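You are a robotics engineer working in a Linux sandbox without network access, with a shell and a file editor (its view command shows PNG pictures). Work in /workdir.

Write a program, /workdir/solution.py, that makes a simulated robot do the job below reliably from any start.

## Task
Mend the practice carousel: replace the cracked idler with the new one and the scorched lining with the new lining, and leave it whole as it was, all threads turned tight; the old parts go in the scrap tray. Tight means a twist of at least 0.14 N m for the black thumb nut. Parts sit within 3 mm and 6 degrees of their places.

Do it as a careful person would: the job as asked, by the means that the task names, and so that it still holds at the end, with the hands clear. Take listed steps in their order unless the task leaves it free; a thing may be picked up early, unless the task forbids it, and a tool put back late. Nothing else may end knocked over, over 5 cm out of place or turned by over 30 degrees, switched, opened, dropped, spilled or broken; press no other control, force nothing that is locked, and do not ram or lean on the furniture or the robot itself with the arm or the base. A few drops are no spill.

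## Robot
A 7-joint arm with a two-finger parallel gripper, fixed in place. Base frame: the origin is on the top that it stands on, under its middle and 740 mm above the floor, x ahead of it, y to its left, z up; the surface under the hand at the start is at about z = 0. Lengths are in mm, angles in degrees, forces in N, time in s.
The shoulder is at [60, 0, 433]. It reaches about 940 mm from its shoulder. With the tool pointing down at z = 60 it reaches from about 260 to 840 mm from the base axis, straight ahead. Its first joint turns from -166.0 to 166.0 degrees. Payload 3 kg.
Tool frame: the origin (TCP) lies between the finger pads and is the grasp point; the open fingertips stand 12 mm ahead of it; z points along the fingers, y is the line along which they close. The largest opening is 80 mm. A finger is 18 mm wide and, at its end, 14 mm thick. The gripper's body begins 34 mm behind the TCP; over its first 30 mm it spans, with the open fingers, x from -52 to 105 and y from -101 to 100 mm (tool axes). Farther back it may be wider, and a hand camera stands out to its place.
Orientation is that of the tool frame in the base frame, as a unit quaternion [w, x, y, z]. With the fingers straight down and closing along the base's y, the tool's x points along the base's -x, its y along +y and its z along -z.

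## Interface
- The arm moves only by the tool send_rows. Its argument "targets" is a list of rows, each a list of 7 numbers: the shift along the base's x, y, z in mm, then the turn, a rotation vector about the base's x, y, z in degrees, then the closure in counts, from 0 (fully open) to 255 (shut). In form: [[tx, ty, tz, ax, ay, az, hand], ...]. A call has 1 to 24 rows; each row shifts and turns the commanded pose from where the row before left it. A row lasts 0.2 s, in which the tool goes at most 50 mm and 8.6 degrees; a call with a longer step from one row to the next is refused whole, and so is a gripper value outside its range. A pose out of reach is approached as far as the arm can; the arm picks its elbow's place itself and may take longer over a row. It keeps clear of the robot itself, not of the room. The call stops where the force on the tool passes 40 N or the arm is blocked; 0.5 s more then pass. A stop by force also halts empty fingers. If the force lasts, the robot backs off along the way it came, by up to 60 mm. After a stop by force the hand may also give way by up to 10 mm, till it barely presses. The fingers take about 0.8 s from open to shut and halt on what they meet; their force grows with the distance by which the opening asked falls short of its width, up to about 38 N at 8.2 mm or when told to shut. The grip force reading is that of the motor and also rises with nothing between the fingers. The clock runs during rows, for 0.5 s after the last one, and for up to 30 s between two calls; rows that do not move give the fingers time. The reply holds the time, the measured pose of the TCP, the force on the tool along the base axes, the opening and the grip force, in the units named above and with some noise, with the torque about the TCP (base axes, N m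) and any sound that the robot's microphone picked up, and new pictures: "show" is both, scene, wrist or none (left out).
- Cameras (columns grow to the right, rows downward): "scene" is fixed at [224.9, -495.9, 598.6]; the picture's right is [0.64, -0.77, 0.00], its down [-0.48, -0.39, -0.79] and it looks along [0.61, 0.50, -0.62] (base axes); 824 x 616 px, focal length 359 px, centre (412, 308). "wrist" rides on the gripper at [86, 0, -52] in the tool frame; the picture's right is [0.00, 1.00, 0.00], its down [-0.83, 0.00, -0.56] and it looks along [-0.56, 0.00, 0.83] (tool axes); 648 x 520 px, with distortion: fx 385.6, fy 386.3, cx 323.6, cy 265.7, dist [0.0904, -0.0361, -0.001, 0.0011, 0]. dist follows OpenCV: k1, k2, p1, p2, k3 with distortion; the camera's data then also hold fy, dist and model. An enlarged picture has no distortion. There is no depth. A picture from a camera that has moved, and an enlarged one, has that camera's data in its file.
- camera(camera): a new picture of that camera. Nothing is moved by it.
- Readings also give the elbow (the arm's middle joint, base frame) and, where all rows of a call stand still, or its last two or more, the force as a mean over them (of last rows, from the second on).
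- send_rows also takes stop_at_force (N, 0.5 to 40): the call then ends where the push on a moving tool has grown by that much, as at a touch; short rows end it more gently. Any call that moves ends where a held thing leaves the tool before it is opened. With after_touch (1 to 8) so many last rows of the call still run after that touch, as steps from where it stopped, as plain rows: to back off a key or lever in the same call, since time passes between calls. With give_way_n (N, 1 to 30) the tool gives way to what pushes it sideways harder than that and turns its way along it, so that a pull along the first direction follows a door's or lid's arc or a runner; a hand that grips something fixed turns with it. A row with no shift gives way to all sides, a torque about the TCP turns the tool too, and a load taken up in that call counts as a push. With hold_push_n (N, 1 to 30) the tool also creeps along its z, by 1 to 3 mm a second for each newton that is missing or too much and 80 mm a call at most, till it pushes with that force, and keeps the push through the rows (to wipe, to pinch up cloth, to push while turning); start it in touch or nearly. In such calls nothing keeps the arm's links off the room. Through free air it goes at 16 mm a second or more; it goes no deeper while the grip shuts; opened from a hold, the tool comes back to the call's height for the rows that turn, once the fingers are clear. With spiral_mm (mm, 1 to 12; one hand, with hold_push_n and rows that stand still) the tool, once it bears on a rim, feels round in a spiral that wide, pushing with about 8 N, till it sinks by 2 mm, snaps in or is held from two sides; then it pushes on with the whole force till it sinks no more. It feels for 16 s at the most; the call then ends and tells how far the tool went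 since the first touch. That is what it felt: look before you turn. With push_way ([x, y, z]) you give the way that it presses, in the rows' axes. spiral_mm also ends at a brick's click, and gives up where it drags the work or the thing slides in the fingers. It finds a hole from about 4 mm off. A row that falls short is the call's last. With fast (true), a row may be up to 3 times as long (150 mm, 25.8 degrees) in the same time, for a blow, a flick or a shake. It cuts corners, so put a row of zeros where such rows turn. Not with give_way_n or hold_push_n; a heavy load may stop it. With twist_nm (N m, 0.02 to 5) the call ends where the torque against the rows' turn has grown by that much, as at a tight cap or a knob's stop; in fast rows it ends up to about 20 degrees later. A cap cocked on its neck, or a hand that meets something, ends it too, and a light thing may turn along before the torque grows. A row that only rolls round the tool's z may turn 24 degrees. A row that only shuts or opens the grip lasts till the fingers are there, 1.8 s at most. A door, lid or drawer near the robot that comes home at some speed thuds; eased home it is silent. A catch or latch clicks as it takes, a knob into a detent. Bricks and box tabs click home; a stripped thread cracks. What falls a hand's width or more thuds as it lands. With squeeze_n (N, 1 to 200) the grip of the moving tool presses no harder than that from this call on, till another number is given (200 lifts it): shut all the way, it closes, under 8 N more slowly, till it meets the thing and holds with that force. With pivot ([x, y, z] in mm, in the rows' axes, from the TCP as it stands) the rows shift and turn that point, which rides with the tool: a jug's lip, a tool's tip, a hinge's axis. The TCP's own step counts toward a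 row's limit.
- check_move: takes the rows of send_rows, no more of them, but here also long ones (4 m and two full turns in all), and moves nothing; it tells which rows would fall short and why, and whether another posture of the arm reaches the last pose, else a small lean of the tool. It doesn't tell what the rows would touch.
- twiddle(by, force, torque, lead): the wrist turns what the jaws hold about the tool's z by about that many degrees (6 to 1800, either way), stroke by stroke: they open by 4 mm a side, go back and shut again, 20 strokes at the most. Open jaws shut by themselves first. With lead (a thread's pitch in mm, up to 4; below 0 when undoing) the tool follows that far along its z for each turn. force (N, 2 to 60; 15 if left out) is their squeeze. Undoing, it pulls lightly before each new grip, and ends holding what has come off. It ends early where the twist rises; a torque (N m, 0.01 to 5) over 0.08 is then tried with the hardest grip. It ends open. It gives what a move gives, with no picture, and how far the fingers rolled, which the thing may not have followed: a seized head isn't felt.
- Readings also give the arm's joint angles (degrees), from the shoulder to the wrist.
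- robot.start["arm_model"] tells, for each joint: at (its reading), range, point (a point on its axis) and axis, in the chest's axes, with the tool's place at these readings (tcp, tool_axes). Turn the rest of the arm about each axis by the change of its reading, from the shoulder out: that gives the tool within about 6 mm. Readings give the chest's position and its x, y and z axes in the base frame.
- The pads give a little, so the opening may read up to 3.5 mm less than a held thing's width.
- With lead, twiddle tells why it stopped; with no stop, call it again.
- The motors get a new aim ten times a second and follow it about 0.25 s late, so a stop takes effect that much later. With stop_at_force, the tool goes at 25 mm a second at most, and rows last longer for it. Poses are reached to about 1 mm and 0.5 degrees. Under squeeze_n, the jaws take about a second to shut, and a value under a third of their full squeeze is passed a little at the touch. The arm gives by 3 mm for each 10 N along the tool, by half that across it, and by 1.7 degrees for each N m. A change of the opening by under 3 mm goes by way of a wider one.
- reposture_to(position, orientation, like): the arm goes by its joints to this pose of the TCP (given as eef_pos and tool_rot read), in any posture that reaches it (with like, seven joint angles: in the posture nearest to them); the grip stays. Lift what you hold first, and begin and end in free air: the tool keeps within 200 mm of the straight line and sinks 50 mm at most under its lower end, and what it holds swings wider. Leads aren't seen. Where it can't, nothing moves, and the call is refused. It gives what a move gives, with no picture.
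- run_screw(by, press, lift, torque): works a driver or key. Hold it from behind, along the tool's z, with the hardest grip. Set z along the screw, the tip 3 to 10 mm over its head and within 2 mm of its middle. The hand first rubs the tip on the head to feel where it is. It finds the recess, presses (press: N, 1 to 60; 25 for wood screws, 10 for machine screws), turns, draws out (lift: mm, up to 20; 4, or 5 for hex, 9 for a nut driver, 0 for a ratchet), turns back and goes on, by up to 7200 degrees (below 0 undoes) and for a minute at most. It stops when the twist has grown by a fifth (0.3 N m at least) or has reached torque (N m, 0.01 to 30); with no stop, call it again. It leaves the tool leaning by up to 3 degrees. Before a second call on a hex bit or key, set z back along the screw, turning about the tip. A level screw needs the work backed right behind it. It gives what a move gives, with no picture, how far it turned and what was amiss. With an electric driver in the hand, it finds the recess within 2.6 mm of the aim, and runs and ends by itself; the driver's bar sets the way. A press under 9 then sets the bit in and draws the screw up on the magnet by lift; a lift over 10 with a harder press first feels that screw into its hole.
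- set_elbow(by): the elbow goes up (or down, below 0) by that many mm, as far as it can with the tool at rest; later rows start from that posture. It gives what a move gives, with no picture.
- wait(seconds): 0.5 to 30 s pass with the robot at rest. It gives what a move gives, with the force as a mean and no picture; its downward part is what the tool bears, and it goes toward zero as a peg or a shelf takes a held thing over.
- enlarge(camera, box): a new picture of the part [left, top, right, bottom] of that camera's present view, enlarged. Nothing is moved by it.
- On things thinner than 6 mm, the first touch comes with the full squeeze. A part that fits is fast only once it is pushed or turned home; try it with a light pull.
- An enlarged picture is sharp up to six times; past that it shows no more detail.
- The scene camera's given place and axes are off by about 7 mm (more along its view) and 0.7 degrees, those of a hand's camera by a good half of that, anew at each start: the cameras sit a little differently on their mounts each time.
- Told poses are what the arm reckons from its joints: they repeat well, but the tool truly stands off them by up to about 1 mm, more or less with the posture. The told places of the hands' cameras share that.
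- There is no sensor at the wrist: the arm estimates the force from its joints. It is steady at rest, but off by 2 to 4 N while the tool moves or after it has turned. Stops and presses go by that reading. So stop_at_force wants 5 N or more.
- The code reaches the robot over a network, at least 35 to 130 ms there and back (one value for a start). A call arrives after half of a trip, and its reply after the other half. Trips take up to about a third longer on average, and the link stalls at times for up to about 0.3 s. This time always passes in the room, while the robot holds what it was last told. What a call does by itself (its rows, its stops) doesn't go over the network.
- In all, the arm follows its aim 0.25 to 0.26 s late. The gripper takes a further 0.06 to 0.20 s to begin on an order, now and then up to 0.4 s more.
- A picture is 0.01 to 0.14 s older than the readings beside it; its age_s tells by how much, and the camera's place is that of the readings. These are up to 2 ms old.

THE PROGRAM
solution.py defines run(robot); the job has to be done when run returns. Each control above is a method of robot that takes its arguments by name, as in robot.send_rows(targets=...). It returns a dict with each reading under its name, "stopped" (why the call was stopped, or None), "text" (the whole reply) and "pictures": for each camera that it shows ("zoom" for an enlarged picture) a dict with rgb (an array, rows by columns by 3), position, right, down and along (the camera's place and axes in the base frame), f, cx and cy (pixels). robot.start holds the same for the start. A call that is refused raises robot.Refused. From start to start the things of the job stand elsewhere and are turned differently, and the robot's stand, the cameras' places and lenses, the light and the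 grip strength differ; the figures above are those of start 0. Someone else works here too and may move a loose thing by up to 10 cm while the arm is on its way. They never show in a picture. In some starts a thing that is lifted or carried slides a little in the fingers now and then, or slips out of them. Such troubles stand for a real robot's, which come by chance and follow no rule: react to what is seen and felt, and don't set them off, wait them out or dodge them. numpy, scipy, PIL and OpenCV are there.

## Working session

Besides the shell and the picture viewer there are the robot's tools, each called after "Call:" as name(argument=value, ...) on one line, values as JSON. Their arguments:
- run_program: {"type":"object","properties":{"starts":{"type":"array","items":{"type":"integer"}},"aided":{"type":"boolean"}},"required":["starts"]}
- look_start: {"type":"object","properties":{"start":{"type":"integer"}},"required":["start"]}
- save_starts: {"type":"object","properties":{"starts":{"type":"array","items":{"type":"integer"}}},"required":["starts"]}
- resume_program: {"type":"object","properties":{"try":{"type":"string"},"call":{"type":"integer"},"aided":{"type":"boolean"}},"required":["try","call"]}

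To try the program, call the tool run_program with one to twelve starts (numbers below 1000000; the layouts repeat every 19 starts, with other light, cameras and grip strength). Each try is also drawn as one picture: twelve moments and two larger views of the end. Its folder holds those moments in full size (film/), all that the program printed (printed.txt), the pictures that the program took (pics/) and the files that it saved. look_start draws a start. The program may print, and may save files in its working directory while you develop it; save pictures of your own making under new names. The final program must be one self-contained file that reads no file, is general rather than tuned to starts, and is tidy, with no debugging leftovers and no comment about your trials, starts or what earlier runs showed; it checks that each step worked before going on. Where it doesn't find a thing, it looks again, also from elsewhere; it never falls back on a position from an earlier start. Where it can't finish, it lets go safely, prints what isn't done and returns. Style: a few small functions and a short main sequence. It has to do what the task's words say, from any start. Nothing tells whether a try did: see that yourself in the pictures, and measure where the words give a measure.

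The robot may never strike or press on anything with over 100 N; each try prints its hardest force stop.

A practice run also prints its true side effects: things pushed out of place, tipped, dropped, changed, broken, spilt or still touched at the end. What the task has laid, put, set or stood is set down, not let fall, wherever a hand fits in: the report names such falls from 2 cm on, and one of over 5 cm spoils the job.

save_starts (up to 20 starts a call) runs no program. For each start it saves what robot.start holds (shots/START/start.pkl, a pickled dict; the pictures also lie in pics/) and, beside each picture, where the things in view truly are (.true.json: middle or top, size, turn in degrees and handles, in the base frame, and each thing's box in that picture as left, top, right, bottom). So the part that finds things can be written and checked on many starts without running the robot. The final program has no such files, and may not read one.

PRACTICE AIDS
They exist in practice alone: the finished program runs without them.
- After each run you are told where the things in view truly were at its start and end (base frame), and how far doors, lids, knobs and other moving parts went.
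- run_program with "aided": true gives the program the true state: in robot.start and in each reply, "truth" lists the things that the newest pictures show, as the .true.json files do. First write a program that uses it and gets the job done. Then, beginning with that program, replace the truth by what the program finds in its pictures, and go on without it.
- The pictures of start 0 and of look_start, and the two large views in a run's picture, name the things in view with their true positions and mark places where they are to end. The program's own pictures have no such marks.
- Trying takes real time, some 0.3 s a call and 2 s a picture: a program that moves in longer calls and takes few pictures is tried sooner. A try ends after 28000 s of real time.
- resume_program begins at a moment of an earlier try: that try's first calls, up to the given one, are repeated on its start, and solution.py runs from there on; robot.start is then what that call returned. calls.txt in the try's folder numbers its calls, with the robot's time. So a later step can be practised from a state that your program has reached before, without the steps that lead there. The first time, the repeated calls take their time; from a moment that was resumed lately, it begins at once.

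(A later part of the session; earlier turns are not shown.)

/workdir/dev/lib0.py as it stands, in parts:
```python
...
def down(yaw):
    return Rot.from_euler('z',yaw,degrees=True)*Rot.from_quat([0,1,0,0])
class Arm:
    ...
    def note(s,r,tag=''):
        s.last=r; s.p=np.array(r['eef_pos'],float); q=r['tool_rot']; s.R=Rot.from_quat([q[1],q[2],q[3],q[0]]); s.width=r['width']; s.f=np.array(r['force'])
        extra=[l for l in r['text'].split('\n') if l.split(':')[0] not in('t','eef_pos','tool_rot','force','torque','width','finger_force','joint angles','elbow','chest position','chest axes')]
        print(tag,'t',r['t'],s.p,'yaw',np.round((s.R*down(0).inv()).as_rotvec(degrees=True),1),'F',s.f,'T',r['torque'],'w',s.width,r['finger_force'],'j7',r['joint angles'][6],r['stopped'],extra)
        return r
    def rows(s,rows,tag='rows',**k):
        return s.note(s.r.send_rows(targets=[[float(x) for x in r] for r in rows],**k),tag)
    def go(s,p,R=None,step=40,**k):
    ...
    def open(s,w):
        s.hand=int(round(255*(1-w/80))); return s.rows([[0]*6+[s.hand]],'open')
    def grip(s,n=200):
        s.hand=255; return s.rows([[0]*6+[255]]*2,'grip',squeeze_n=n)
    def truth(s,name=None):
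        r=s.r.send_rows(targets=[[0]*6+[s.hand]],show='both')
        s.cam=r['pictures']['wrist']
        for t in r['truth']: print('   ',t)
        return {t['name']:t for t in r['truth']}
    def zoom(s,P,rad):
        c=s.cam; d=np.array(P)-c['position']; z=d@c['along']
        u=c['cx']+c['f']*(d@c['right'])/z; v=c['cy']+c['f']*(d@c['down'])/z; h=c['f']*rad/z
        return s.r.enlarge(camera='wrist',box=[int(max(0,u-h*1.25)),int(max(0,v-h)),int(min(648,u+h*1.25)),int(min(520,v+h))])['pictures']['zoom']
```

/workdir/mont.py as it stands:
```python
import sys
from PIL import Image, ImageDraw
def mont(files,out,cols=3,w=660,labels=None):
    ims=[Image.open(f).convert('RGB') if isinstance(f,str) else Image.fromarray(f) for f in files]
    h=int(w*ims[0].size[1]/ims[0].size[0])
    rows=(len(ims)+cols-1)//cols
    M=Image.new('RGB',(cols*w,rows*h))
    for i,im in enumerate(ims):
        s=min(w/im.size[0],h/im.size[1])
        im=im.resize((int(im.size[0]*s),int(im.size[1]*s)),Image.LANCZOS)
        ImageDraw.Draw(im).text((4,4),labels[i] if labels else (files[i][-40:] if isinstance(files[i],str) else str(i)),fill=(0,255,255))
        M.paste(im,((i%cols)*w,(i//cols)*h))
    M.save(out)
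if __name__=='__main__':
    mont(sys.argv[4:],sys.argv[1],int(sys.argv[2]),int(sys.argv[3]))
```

```bash
cd /workdir; grep -v "'name': '\(new\|scrap\|leaf\|spares\|carou\)" runs/003_start6/printed.txt; ls runs/003_start6/pics; cat runs/003_start6/calls.txt | cut -c1-200; python3 mont.py v/a.png 2 800 runs/003_start6/pics/*_{wrist,zoom}.png
```

```text
start t 0.0 [ 452.4 -116.5  387.6] yaw [0.  0.1 0. ] F [0. 0. 0.] T [0.0, 0.0, 0.0] w 80.1 0.0 j7 -16.4 None []
go t 2.4 [399.5 230.3 387.2] yaw [-0.2  0.1 -0.1] F [-1.1  2.  -0.7] T [-0.27, -0.01, -0.02] w 80.1 0.0 j7 23.7 None ["joints allow a turn about the tool's z of: [130.0, -250.0]"]
go t 4.0 [400.9 229.7 208.6] yaw [0.3 0.  0. ] F [-2.4  2.5 -0.3] T [-0.17, -0.29, -0.02] w 80.1 0.1 j7 38.4 None ["joints allow a turn about the tool's z of: [80.0, -290.0]"]
    {'name': 'black thumb nut', 'centre': [400.0, 230.0, 108.0], 'size': [24.0, 24.0, 16.0], 'yaw': 0.0, 'tilt': 0, 'foot_top_z': [100.0, 116.0]}
open t 5.9 [400.7 229.8 208.4] yaw [0.3 0.  0. ] F [-2.5  2.5  0.5] T [-0.24, -0.33, -0.02] w 45.1 0.0 j7 38.4 None ['mean force: [-2.39, 2.55, 0.42]', "joints allow a turn about the tool's z of: [80.0, -290.0]"]
go t 10.3 [400.3 229.2 113.6] yaw [-0.1 -0.1  0. ] F [ 1.  -1.5 -1.7] T [0.19, 0.08, -0.06] w 45.1 0.1 j7 60.4 None ["joints allow a turn about the tool's z of: [130.0, -290.0]"]
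go t 11.1 [399.9 230.2 113.8] yaw [-0.1 -0.1  0. ] F [ 1.  -0.8 -0.9] T [0.17, 0.1, 0.0] w 45.1 0.1 j7 60.5 None ["joints allow a turn about the tool's z of: [130.0, -290.0]"]
grip t 13.3 [399.8 229.7 114.2] yaw [-0.2 -0.1  0. ] F [ 1.8 -1.8 -1.8] T [-0.2, 0.15, 0.02] w 23.4 14.4 j7 60.4 None ['mean force: [1.23, -0.17, -1.2]', "joints allow a turn about the tool's z of: [130.0, -290.0]"]
    {'name': 'black thumb nut', 'centre': [400.0, 230.0, 108.0], 'size': [24.0, 24.0, 16.0], 'yaw': 0.0, 'tilt': 0, 'foot_top_z': [100.0, 116.0]}
tw t 87.3 [399.3 229.9 116.4] yaw [ -0.5  -0.1 -89.8] F [-0.6  2.6 -4.8] T [-0.44, -0.18, -0.2] w 36.8 0.1 j7 -186.5 None ['mean force: [-0.65, 2.3, -4.22]', 'fingers rolled: -991.0', 'strokes: 7']
    {'name': 'black thumb nut', 'centre': [400.0, 230.0, 110.0], 'size': [24.0, 24.0, 16.0], 'yaw': -105.0, 'tilt': 0, 'foot_top_z': [102.0, 119.0]}
tw t 160.7 [399.3 229.1 119.4] yaw [  0.1  -0.5 -89.7] F [ 0.8  3.5 -3.4] T [-0.38, -0.06, -0.02] w 36.0 0.1 j7 -186.9 None ['mean force: [0.78, 3.39, -3.26]', 'fingers rolled: -900.0', 'strokes: 6']
    {'name': 'black thumb nut', 'centre': [400.0, 230.0, 113.0], 'size': [24.0, 24.0, 16.0], 'yaw': 75.0, 'tilt': 0, 'foot_top_z': [105.0, 121.0]}
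tw t 191.9 [398.8 229.2 125.2] yaw [ -0.1  -0.9 -89.6] F [ 0.4  0.9 -4.1] T [-0.03, -0.08, -0.11] w 22.8 17.7 j7 -188.0 it has come off its thread and is still held ['fingers rolled: -360.0', 'strokes: 3', 'stopped: it has come off its thread and is still held']
    {'name': 'black thumb nut', 'centre': [400.0, 230.0, 120.0], 'size': [24.0, 24.0, 16.0], 'yaw': 75.0, 'tilt': 1, 'foot_top_z': [111.0, 128.0]}
go t 194.6 [398.6 229.2 154.7] yaw [ -0.1  -0.8 -89.6] F [-0.9  0.8 -0.6] T [-0.28, -0.24, -0.22] w 22.8 18.3 j7 -194.0 None ["joints allow a turn about the tool's z of: [360.0, -20.0]"]
    {'name': 'black thumb nut', 'centre': [400.0, 230.0, 149.0], 'size': [24.0, 24.0, 16.0], 'yaw': 75.0, 'tilt': 1, 'foot_top_z': [141.0, 158.0]}
000_scene.json
000_scene.png
000_wrist.json
000_wrist.png
003_scene.json
003_scene.png
003_wrist.json
003_wrist.png
004_zoom.json
004_zoom.png
010_scene.json
010_scene.png
010_wrist.json
010_wrist.png
013_scene.json
013_scene.png
013_wrist.json
013_wrist.png
016_scene.json
016_scene.png
016_wrist.json
016_wrist.png
019_scene.json
019_scene.png
019_wrist.json
019_wrist.png
021_scene.json
021_scene.png
021_wrist.json
021_wrist.png
1 2.4 s send_rows
2 4.0 s send_rows
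3 4.8 s send_rows
4 4.9 s enlarge
5 5.9 s send_rows
6 10.3 s send_rows
7 11.1 s send_rows
8 13.3 s send_rows
9 14.1 s send_rows
10 87.3 s twiddle
11 89.1 s send_rows
12 160.7 s twiddle
13 162.3 s send_rows
14 191.9 s twiddle
15 192.7 s send_rows
16 194.6 s send_rows
17 195.3 s send_rows
```

View /workdir/v/a.png

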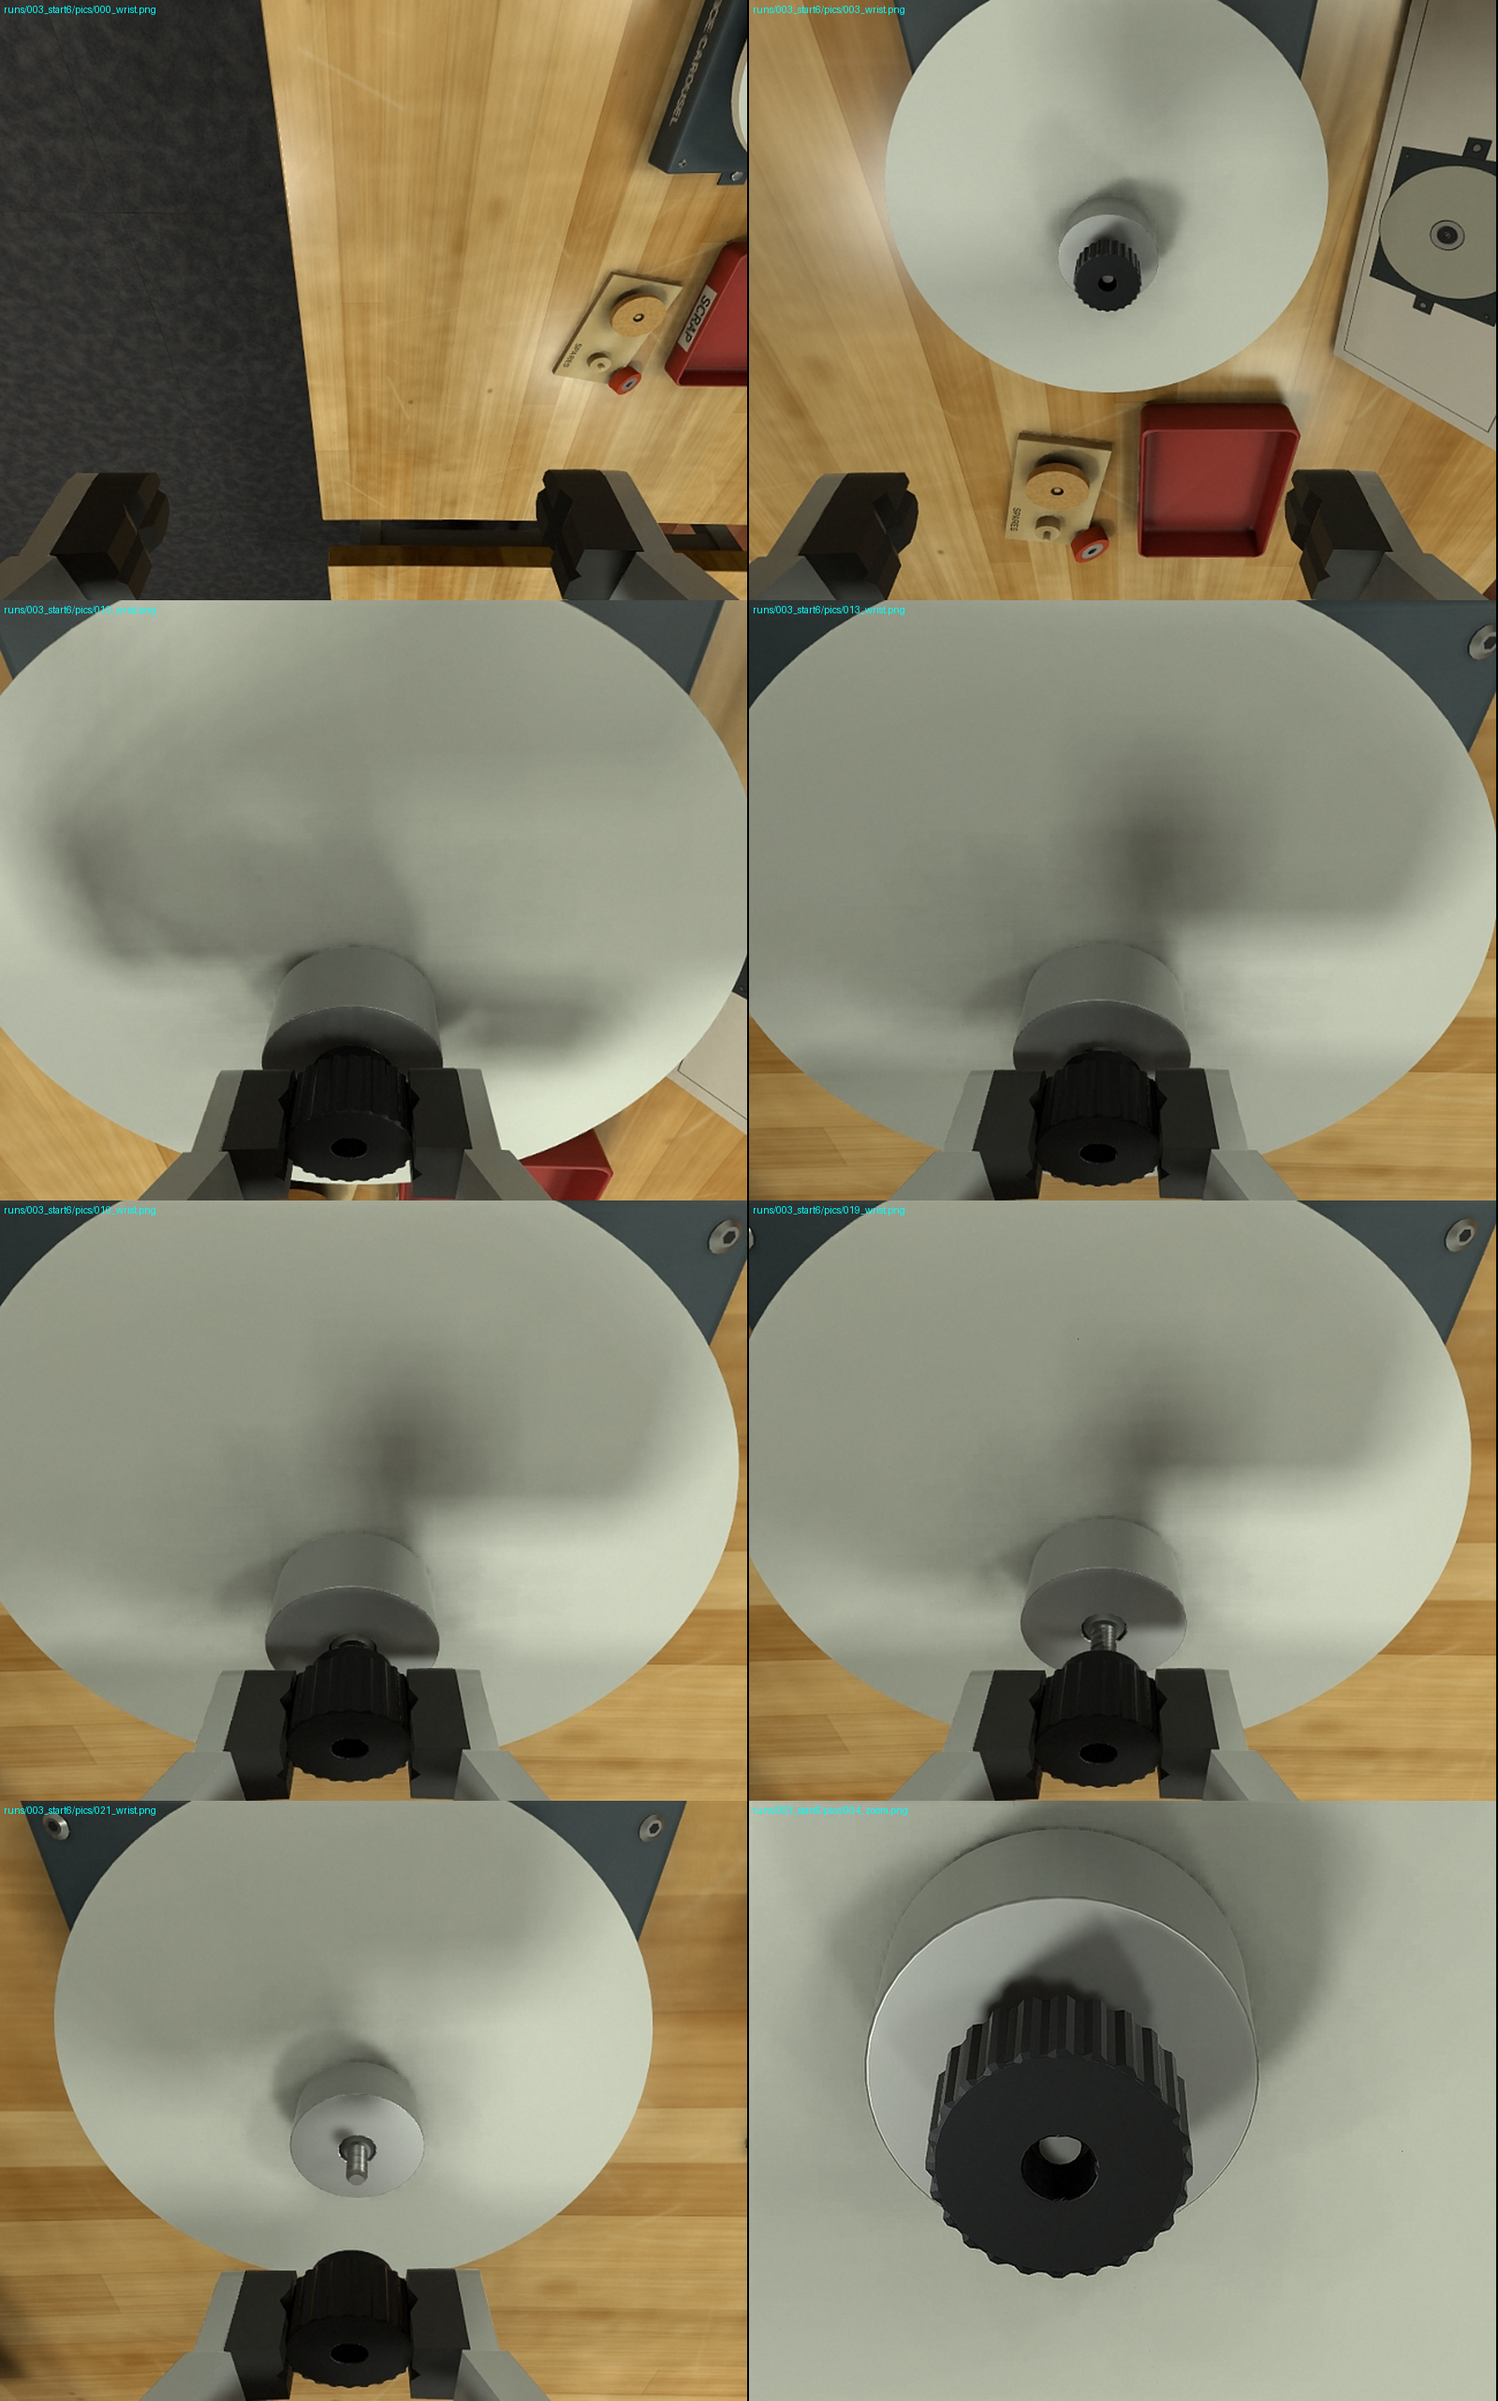

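```bash
cd /workdir; cat dev/lib0.py - > solution.py <<'E'
def run(robot):
    a=Arm(robot); a.hand=255
    a.go([400,230,200],down(180))
    a.go([400,130,200],down(90))
    a.go([520,0,60],down(0))
    a.go([520,0,0],down(0),step=5,stop_at_force=6)
    a.open(45)
    a.go([520,0,150],down(0))
    a.truth()
    a.open(65)
    a.go([400,230,150],down(0))
    a.truth(); a.zoom([400,230,100],25)
    a.go([400,230,94],down(0),stop_at_force=10)
    a.go([400,230,94],down(0),stop_at_force=10)
    a.grip()
    a.truth()
    a.go([400,230,150],down(0),step=5,stop_at_force=15)
    a.truth()
    a.go([380,0,150],down(0))
    a.go([380,0,35],down(0))
    a.go([380,0,10],down(0),step=3,stop_at_force=6)
    a.open(80)
    a.go([380,0,180],down(0))
    a.truth()
    a.go([420,230,180],down(0))
    a.truth(); a.zoom([420,230,60],60)
    a.go([420,230,150],down(90))
    a.truth(); a.zoom([420,230,60],60); a.zoom([448,230,60],25)
E
```

```text
(no output)
```

Call:
resume_program(try="003_start6", call=17, aided=true)

```text
start 6: the program ran to its end; ended at 240 s after 30 calls; force stops 0; side effects: none; picture: runs/004_start6/film.png
truly, at the start (base frame, mm): new idler middle [766.0, 203.0, 14.0], turned -3.0 degrees; new lining middle [660.0, 180.0, 22.0], turned -12.0 degrees; carousel disc middle [400.0, 230.0, 86.0], turned 0.0 degrees; black thumb nut middle [400.0, 230.0, 108.0], turned 0.0 degrees; scrap tray top [670.0, 310.0, 4.0], turned 0.0 degrees
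truly, at the end (base frame, mm): drive wheel middle [400.0, 230.0, 52.0], turned 0.0 degrees; new idler middle [766.0, 203.0, 14.0], turned -3.0 degrees; new lining middle [660.0, 180.0, 22.0], turned -12.0 degrees; carousel disc middle [381.0, 1.0, 13.0], turned 0.0 degrees; idler cap middle [445.0, 230.0, 61.0], turned 0.0 degrees; black thumb nut middle [520.0, 0.0, 8.0], turned 165.0 degrees; cracked idler middle [445.0, 230.0, 46.0], turned 0.0 degrees; scorched lining middle [400.0, 230.0, 69.0], turned 0.0 degrees; scrap tray top [670.0, 310.0, 4.0], turned 0.0 degrees; leaflet middle [309.0, 463.0, 133.0], turned 6.0 degrees; scrap tray middle [670.0, 310.0, 15.0], turned 0.0 degrees; spares board middle [697.0, 172.0, 13.0], turned -12.0 degrees
ilt': 0, 'foot_top_z': [39.0, 53.0]}
    {'name': 'scorched lining', 'centre': [400.0, 230.0, 69.0], 'size': [54.0, 54.0, 8.0], 'yaw': 0.0, 'tilt': 0, 'foot_top_z': [65.0, 73.0]}
    {'name': 'scrap tray', 'top': [670.0, 310.0, 4.0], 'size': [174.0, 114.0], 'yaw': 0.0}
    {'name': 'leaflet', 'centre': [309.0, 463.0, 133.0], 'size': [420.0, 193.0, 265.0], 'yaw': 6.0, 'tilt': 0, 'foot_top_z': [0.0, 265.0]}
    {'name': 'scrap tray', 'centre': [670.0, 310.0, 15.0], 'size': [180.0, 120.0, 30.0], 'yaw': 0.0, 'tilt': 0, 'foot_top_z': [0.0, 30.0]}
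    {'name': 'spares board', 'centre': [697.0, 172.0, 13.0], 'size': [150.0, 80.0, 25.0], 'yaw': -12.0, 'tilt': 0, 'foot_top_z': [0.0, 25.0]}
go t 239.3 [420.6 229.3 149.5] yaw [ 0.1  0.3 89.7] F [-1.1 -0.4 -2.7] T [0.08, -0.32, 0.13] w 79.8 0.1 j7 -27.8 None ["joints allow a turn about the tool's z of: [220.0, -200.0]"]
    {'name': 'drive wheel', 'centre': [400.0, 230.0, 52.0], 'size': [54.0, 54.0, 26.0], 'yaw': 0.0, 'tilt': 0, 'foot_top_z': [39.0, 65.0]}
    {'name': 'new idler', 'centre': [766.0, 203.0, 14.0], 'size': [36.0, 36.0, 14.0], 'yaw': -3.0, 'tilt': 24, 'foot_top_z': [-1.0, 28.0]}
    {'name': 'new lining', 'centre': [660.0, 180.0, 22.0], 'size': [54.0, 54.0, 8.0], 'yaw': -12.0, 'tilt': 0, 'foot_top_z': [18.0, 26.0]}
    {'name': 'carousel disc', 'centre': [381.0, 1.0, 13.0], 'size': [180.0, 180.0, 26.0], 'yaw': 0.0, 'tilt': 0, 'foot_top_z': [0.0, 26.0]}
    {'name': 'idler cap', 'centre': [445.0, 230.0, 61.0], 'size': [18.0, 18.0, 14.0], 'yaw': 0.0, 'tilt': 0, 'foot_top_z': [54.0, 68.0]}
    {'name': 'black thumb nut', 'centre': [520.0, 0.0, 8.0], 'size': [24.0, 24.0, 16.0], 'yaw': 165.0, 'tilt': 0, 'foot_top_z': [0.0, 16.0]}
    {'name': 'cracked idler', 'centre': [445.0, 230.0, 46.0], 'size': [36.0, 36.0, 14.0], 'yaw': 0.0, 'tilt': 0, 'foot_top_z': [39.0, 53.0]}
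    {'name': 'scorched lining', 'centre': [400.0, 230.0, 69.0], 'size': [54.0, 54.0, 8.0], 'yaw': 0.0, 'tilt': 0, 'foot_top_z': [65.0, 73.0]}
    {'name': 'scrap tray', 'top': [670.0, 310.0, 4.0], 'size': [174.0, 114.0], 'yaw': 0.0}
    {'name': 'leaflet', 'centre': [309.0, 463.0, 133.0], 'size': [420.0, 193.0, 265.0], 'yaw': 6.0, 'tilt': 0, 'foot_top_z': [0.0, 265.0]}
    {'name': 'scrap tray', 'centre': [670.0, 310.0, 15.0], 'size': [180.0, 120.0, 30.0], 'yaw': 0.0, 'tilt': 0, 'foot_top_z': [0.0, 30.0]}
    {'name': 'spares board', 'centre': [697.0, 172.0, 13.0], 'size': [150.0, 80.0, 25.0], 'yaw': -12.0, 'tilt': 0, 'foot_top_z': [0.0, 25.0]}
```

```bash
cd /workdir; grep -v "'name': '" runs/004_start6/printed.txt | sed 's/"joints allow.*//'; python3 mont.py v/a.png 3 660 $(ls runs/004_start6/pics/*_{wrist,zoom}.png | sort | tail -n 12)
```

```text
start t 195.3 [398.8 229.3 154.7] yaw [  0.   -0.9 -89.6] F [-1.   0.6 -1. ] T [-0.22, -0.26, -0.23] w 22.8 18.0 j7 -194.0 None ['mean force: [-0.68, 0.89, -0.85]', 
go t 198.4 [399.7 230.7 201. ] yaw [  -0.2    0.2 -179.3] F [ 1.   0.2 -0.4] T [-0.19, 0.08, -0.24] w 22.8 18.0 j7 -129.4 None [
go t 201.4 [400.  129.3 200.2] yaw [-0.1  0.3 89.6] F [ 0.6  1.5 -0.4] T [-0.27, 0.18, -0.03] w 22.8 17.8 j7 -68.2 None [
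go t 204.4 [ 5.195e+02 -1.000e-01  5.940e+01] yaw [ 0.1  0.1 -0.2] F [ 1.6 -2.7  2.6] T [-0.01, 0.5, 0.0] w 22.8 17.9 j7 13.8 None [
go t 207.2 [ 5.204e+02 -2.000e-01  1.350e+01] yaw [ 0.   0.  -0.1] F [-0.4  0.9 -0.3] T [0.06, -0.16, 0.11] w 23.1 14.5 j7 14.4 stopped in row 11: the force on the tool changed by as much as was asked; the commanded pose now lies on the row's line, as far along as the tool got [
open t 208.4 [ 5.205e+02 -2.000e-01  1.340e+01] yaw [ 0.   0.  -0.1] F [-0.9  1.1  0.2] T [0.04, -0.14, 0.07] w 45.1 0.1 j7 14.4 None ['mean force: [-0.84, 1.08, 0.48]', 
go t 209.8 [519.    0.6 149.8] yaw [ 0.  -0.5  0.3] F [-0.9  0.6 -1.2] T [-0.06, -0.14, -0.03] w 45.1 0.1 j7 9.3 None [
open t 211.9 [5.192e+02 5.000e-01 1.495e+02] yaw [ 0.  -0.3  0.2] F [-2.6  0.6 -0.6] T [-0.06, -0.35, 0.01] w 65.1 0.0 j7 9.3 None ['mean force: [-2.43, 0.53, -0.54]', 
go t 213.9 [400.6 230.  150. ] yaw [-0.3  0.   0.1] F [-0.6  0.2 -0.3] T [0.3, -0.07, 0.03] w 65.1 0.0 j7 46.0 None [
go t 217.7 [400.1 229.8  94. ] yaw [0.2 0.3 0.1] F [ 1.5  1.9 -0.8] T [-0.07, 0.27, 0.15] w 65.1 0.0 j7 49.5 None [
go t 218.5 [399.9 230.8  95.1] yaw [ 0.  -0.2 -0.3] F [-1.3  0.3  1.7] T [-0.16, -0.08, -0.09] w 65.1 0.1 j7 50.5 None [
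grip t 220.3 [400.  229.8  94.6] yaw [ 0.  -0.2 -0.3] F [-2.   0.8  1.5] T [-0.12, -0.29, -0.02] w 39.9 37.0 j7 50.4 None ['mean force: [-1.89, 0.44, 1.55]', 
go t 224.2 [399.9 229.6 149.7] yaw [ 0.  -0.2  0.1] F [-0.6 -1.  -3.2] T [0.15, -0.23, -0.11] w 39.9 36.8 j7 45.4 None [
go t 226.9 [3.798e+02 1.000e-01 1.504e+02] yaw [ 0.2  0.2 -0.1] F [ 1.3  1.8 -3.7] T [-0.35, 0.3, 0.1] w 39.9 36.9 j7 9.2 None [
go t 228.1 [3.798e+02 2.000e-01 3.470e+01] yaw [-0.1 -0.1 -0.1] F [ 0.5 -0.1 -2. ] T [-0.13, 0.01, 0.05] w 39.9 37.5 j7 15.0 None [
go t 230.1 [380.5   0.8  21.9] yaw [-0.1 -0.1 -0.1] F [-1.1 -2.8 -0.8] T [0.3, -0.09, -0.2] w 39.9 37.1 j7 14.9 stopped in row 7: the force on the tool changed by as much as was asked; the commanded pose now lies on the row's line, as far along as the tool got [
open t 231.3 [380.5   0.8  21.9] yaw [-0.1 -0.1 -0.1] F [-0.7 -1.9 -0.1] T [0.36, 0.07, -0.17] w 79.8 0.3 j7 14.9 None ['mean force: [-1.05, -2.42, 0.41]', 
go t 232.8 [ 3.794e+02 -1.000e-01  1.798e+02] yaw [-0.1  0.1  0.5] F [-0.6 -1.6 -0.8] T [0.23, -0.09, -0.25] w 79.8 0.1 j7 -0.3 None [
go t 235.4 [420.2 230.8 179.7] yaw [-0.1  0.3  0.1] F [-0.2 -1.9 -2.7] T [0.39, -0.12, -0.03] w 79.8 0.1 j7 44.0 None [
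go t 239.3 [420.6 229.3 149.5] yaw [ 0.1  0.3 89.7] F [-1.1 -0.4 -2.7] T [0.08, -0.32, 0.13] w 79.8 0.1 j7 -27.8 None [
```

View /workdir/v/a.png

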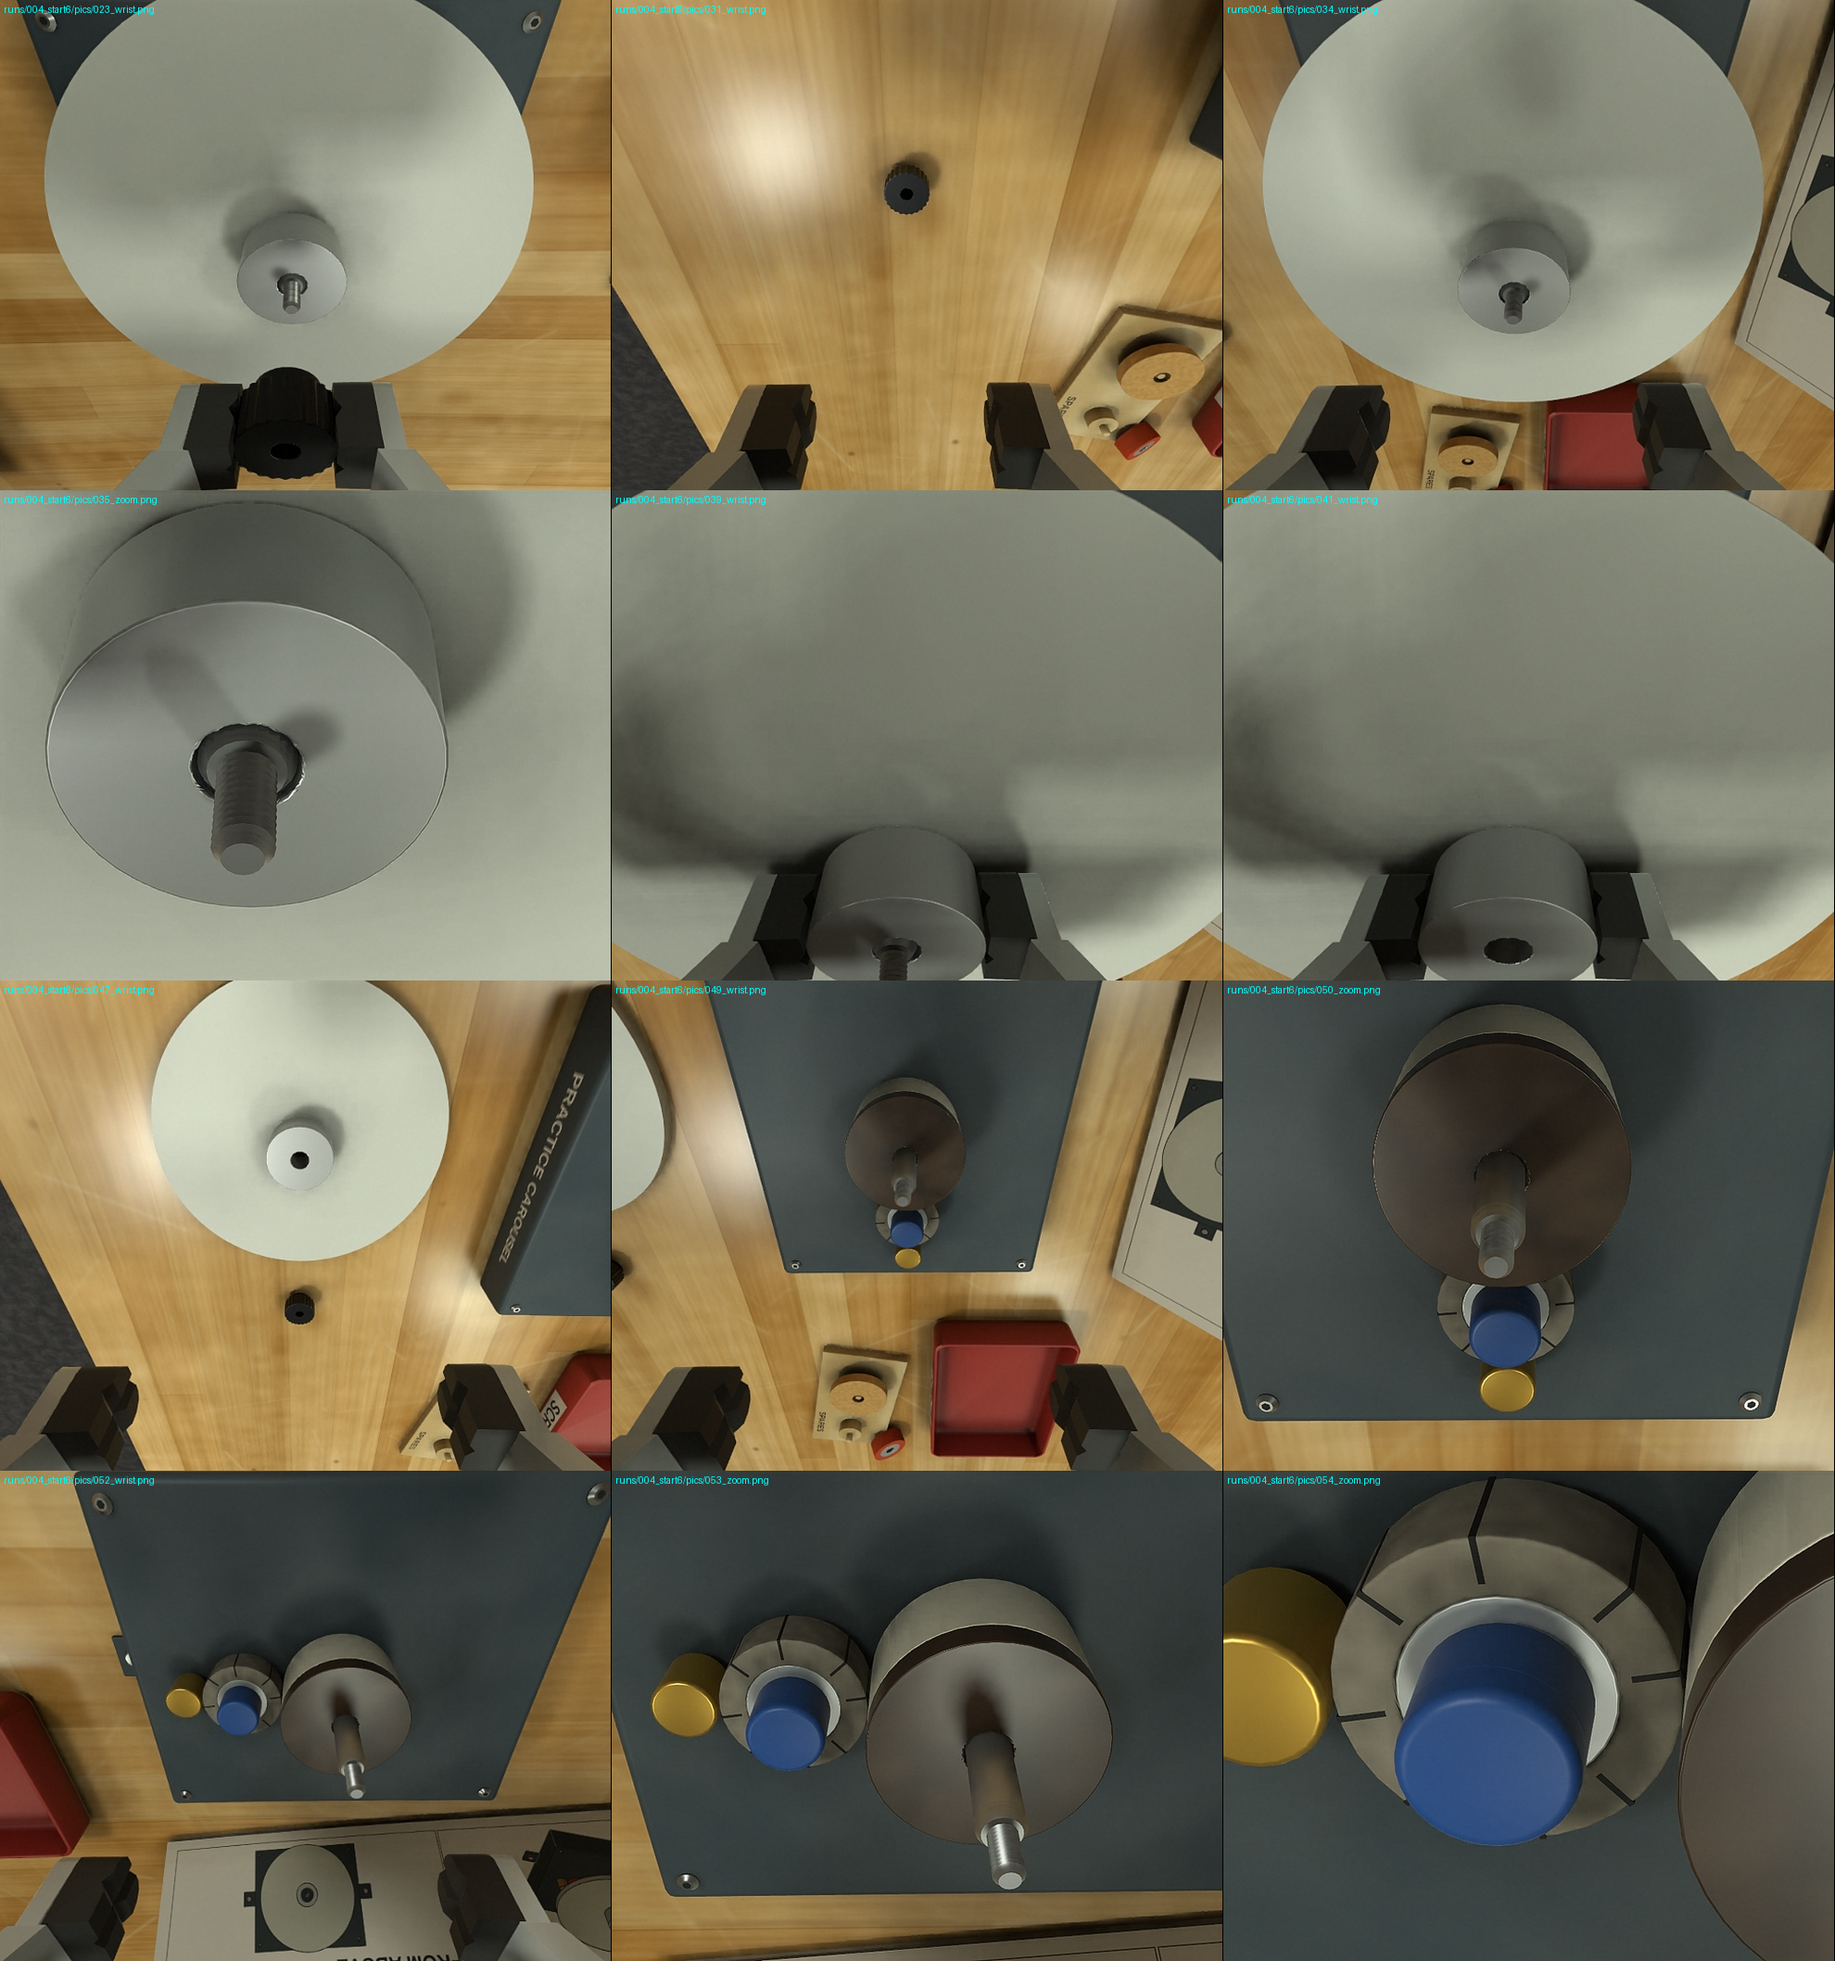

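```bash
cd /workdir; cat >> dev/lib0.py <<'E'
    def szoom(s,P,rad):
        c=s.r.start['pictures']['scene']; d=np.array(P)-c['position']; z=d@c['along']
        u=c['cx']+c['f']*(d@c['right'])/z; v=c['cy']+c['f']*(d@c['down'])/z; h=c['f']*rad/z
        return s.r.enlarge(camera='scene',box=[int(max(0,u-h*1.33)),int(max(0,v-h)),int(min(824,u+h*1.33)),int(min(616,v+h))])['pictures']['zoom']
np.set_printoptions(suppress=True,precision=2,linewidth=200)
E
sed -i "s/not in('t',/not in(\"joints allow a turn about the tool's z of\",'t',/" dev/lib0.py
cat dev/lib0.py - > solution.py <<'E'
def run(robot):
    a=Arm(robot)
    a.go([400,100,400],down(0))
    a.go([400,0,700],down(0))
    a.szoom(a.p+[0,0,50],110)
    a.go([400,0,700],down(90))
    a.szoom(a.p+[0,0,50],110)
    a.go([400,0,700],down(0))
    a.go([400,0,700],down(-90))
    a.szoom(a.p+[0,0,50],110)
    a.go([400,100,400],down(0))
    a.go([400,230,130],down(0))
    a.go([400,230,90],down(0))
    a.go([400,230,66],down(0),step=1,stop_at_force=6)
    a.szoom(a.p,60)
    a.go([400,230,79],down(0))
    a.go([400,230,79],down(0))
    a.grip(20)
    a.truth()
    a.go([400,230,150],down(0),step=5,stop_at_force=10)
    a.truth()
    a.go([640,310,150],down(0))
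    a.go([640,310,40],down(0))
    a.go([640,310,0],down(0),step=3,stop_at_force=6)
    a.open(70)
    a.go([640,310,150],down(0))
    a.go([445,230,150],down(0))
    a.open(40)
    a.truth()
    a.go([445,230,68],down(0),step=5,stop_at_force=6)
    a.go([445,230,68],down(0))
    a.grip(30)
    a.truth(); a.szoom(a.p,60)
    for i in range(8):
        a.rows([[0,0,1.5,0,0,0,255],[0,0,0,0,0,0,255],[0,0,0,0,0,0,255]])
        if a.f[2]<-25: break
    a.truth()
E
```

```text
(no output)
```

Call:
resume_program(try="004_start6", call=47, aided=true)

```text
start 6: the program crashed; ended at 246 s after 2 calls; force stops 0; side effects: none; picture: runs/005_start6/film.png
truly, at the start (base frame, mm): new idler middle [766.0, 203.0, 14.0], turned -3.0 degrees; new lining middle [660.0, 180.0, 22.0], turned -12.0 degrees; carousel disc middle [400.0, 230.0, 86.0], turned 0.0 degrees; black thumb nut middle [400.0, 230.0, 108.0], turned 0.0 degrees; scrap tray top [670.0, 310.0, 4.0], turned 0.0 degrees
truly, at the end (base frame, mm): drive wheel middle [400.0, 230.0, 52.0], turned 0.0 degrees; new idler middle [766.0, 203.0, 14.0], turned -3.0 degrees; new lining middle [660.0, 180.0, 22.0], turned -12.0 degrees; carousel disc middle [381.0, 1.0, 13.0], turned 0.0 degrees; idler cap middle [445.0, 230.0, 61.0], turned 0.0 degrees; black thumb nut middle [520.0, 0.0, 8.0], turned 165.0 degrees; cracked idler middle [445.0, 230.0, 46.0], turned 0.0 degrees; scorched lining middle [400.0, 230.0, 69.0], turned 0.0 degrees; scrap tray top [670.0, 310.0, 4.0], turned 0.0 degrees
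start t 240.3 [420.8 229.3 149.7] yaw [ 0.1  0.1 89.5] F [-1.5 -0.2 -2.9] T [0.03, -0.38, 0.1] w 79.8 0.0 j7 -27.7 None ['4.50 times; it has an f, cx and cy of its own']
go t 243.3 [400.5  99.  400.8] yaw [ 0.2 -0.2  0. ] F [ 1.8 -0.6 -0.2] T [0.12, 0.13, -0.09] w 79.8 0.0 j7 -8.1 None []
go t 245.5 [399.1   0.1 700.2] yaw [ 0.  -0.2  0.2] F [-1.   0.8 -0.5] T [-0.07, -0.04, -0.02] w 79.8 0.1 j7 -14.9 None []
Traceback (most recent call last):
  File "solution.py", line 47, in run
    a.szoom(a.p+[0,0,50],110)
    ~~~~~~~^^^^^^^^^^^^^^^^^^
  File "solution.py", line 39, in szoom
    c=s.r.start['pictures']['scene']; d=np.array(P)-c['position']; z=d@c['along']
      ~~~~~~~~~~~~~~~~~~~~~^^^^^^^^^
KeyError: 'scene'
```

```bash
cd /workdir; sed -i "s/c=s.r.start\['pictures'\]\['scene'\];/s.sc=getattr(s,'sc',None) or s.r.camera(camera='scene')['pictures']['scene']; c=s.sc;/" dev/lib0.py solution.py; sed -i 's/400,0,700/400,0,520/' solution.py
```

```text
(no output)
```

Call:
resume_program(try="004_start6", call=47, aided=true)

```text
start 6: the program ran to its end; ended at 304 s after 42 calls; force stops 1, the hardest at 40 N; side effects: spinner clip is still touched; picture: runs/006_start6/film.png
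truly, at the start (base frame, mm): new idler middle [766.0, 203.0, 14.0], turned -3.0 degrees; new lining middle [660.0, 180.0, 22.0], turned -12.0 degrees; carousel disc middle [400.0, 230.0, 86.0], turned 0.0 degrees; black thumb nut middle [400.0, 230.0, 108.0], turned 0.0 degrees; scrap tray top [670.0, 310.0, 4.0], turned 0.0 degrees
truly, at the end (base frame, mm): drive wheel middle [400.0, 230.0, 52.0], turned 0.0 degrees; new idler middle [766.0, 203.0, 14.0], turned -3.0 degrees; new lining middle [660.0, 180.0, 22.0], turned -12.0 degrees; carousel disc middle [381.0, 1.0, 13.0], turned 0.0 degrees; idler cap middle [445.0, 230.0, 73.0], turned 0.0 degrees; cracked idler middle [445.0, 230.0, 46.0], turned 0.0 degrees; scorched lining middle [640.0, 310.0, 8.0], turned 0.0 degrees; scrap tray top [670.0, 310.0, 4.0], turned 0.0 degrees; scrap tray middle [670.0, 310.0, 15.0], turned 0.0 degrees; leaflet middle [309.0, 463.0, 133.0], turned 6.0 degrees; spares board middle [697.0, 172.0, 13.0], turned -12.0 degrees
ps so far: 1, the hardest at 40 N']
rows t 298.3 [445.  229.5  73.4] yaw [ 0.  -0.3 -0.2] F [ 1.7 -0.5  0.6] T [-0.07, 0.14, 0.12] w 17.1 25.7 j7 -21.5 None ['mean force: [1.42, -0.58, 0.93]', 'stops so far: 1, the hardest at 40 N']
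rows t 299.5 [444.6 230.5  75. ] yaw [ 0.1 -0.3 -0.2] F [-1.7 -1.   0.9] T [0.04, -0.07, -0.03] w 17.1 25.0 j7 -21.2 None ['mean force: [-0.85, -1.16, 0.69]', 'stops so far: 1, the hardest at 40 N']
rows t 300.7 [444.7 230.4  76.9] yaw [ 0.1 -0.3 -0.2] F [-0.5 -0.7  1.4] T [-0.06, 0.09, 0.0] w 17.1 25.0 j7 -21.0 None ['mean force: [-0.6, -0.51, 0.79]', 'stops so far: 1, the hardest at 40 N']
rows t 301.9 [444.7 230.3  78.2] yaw [ 0.1 -0.3 -0.2] F [0.6 0.  0. ] T [-0.11, 0.1, 0.04] w 17.1 25.5 j7 -20.8 None ['mean force: [0.03, 0.39, 0.18]', 'stops so far: 1, the hardest at 40 N']
rows t 303.1 [444.8 230.2  79.9] yaw [ 0.1 -0.3 -0.2] F [ 0.5 -1.4  0. ] T [0.1, 0.05, 0.03] w 17.1 25.6 j7 -20.7 None ['mean force: [0.4, -1.47, 0.25]', 'stops so far: 1, the hardest at 40 N']
    {'name': 'drive wheel', 'centre': [400.0, 230.0, 52.0], 'size': [54.0, 54.0, 26.0], 'yaw': 0.0, 'tilt': 0, 'foot_top_z': [39.0, 65.0]}
    {'name': 'new idler', 'centre': [766.0, 203.0, 14.0], 'size': [36.0, 36.0, 14.0], 'yaw': -3.0, 'tilt': 24, 'foot_top_z': [-1.0, 28.0]}
    {'name': 'new lining', 'centre': [660.0, 180.0, 22.0], 'size': [54.0, 54.0, 8.0], 'yaw': -12.0, 'tilt': 0, 'foot_top_z': [18.0, 26.0]}
    {'name': 'carousel disc', 'centre': [381.0, 1.0, 13.0], 'size': [180.0, 180.0, 26.0], 'yaw': 0.0, 'tilt': 0, 'foot_top_z': [0.0, 26.0]}
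    {'name': 'idler cap', 'centre': [445.0, 230.0, 73.0], 'size': [18.0, 18.0, 14.0], 'yaw': 0.0, 'tilt': 0, 'foot_top_z': [66.0, 80.0]}
    {'name': 'cracked idler', 'centre': [445.0, 230.0, 46.0], 'size': [36.0, 36.0, 14.0], 'yaw': 0.0, 'tilt': 0, 'foot_top_z': [39.0, 53.0]}
    {'name': 'scorched lining', 'centre': [640.0, 310.0, 8.0], 'size': [54.0, 54.0, 8.0], 'yaw': 0.0, 'tilt': 0, 'foot_top_z': [4.0, 12.0]}
    {'name': 'scrap tray', 'top': [670.0, 310.0, 4.0], 'size': [174.0, 114.0], 'yaw': 0.0}
    {'name': 'scrap tray', 'centre': [670.0, 310.0, 15.0], 'size': [180.0, 120.0, 30.0], 'yaw': 0.0, 'tilt': 0, 'foot_top_z': [0.0, 30.0]}
    {'name': 'leaflet', 'centre': [309.0, 463.0, 133.0], 'size': [420.0, 193.0, 265.0], 'yaw': 6.0, 'tilt': 0, 'foot_top_z': [0.0, 265.0]}
    {'name': 'spares board', 'centre': [697.0, 172.0, 13.0], 'size': [150.0, 80.0, 25.0], 'yaw': -12.0, 'tilt': 0, 'foot_top_z': [0.0, 25.0]}
```

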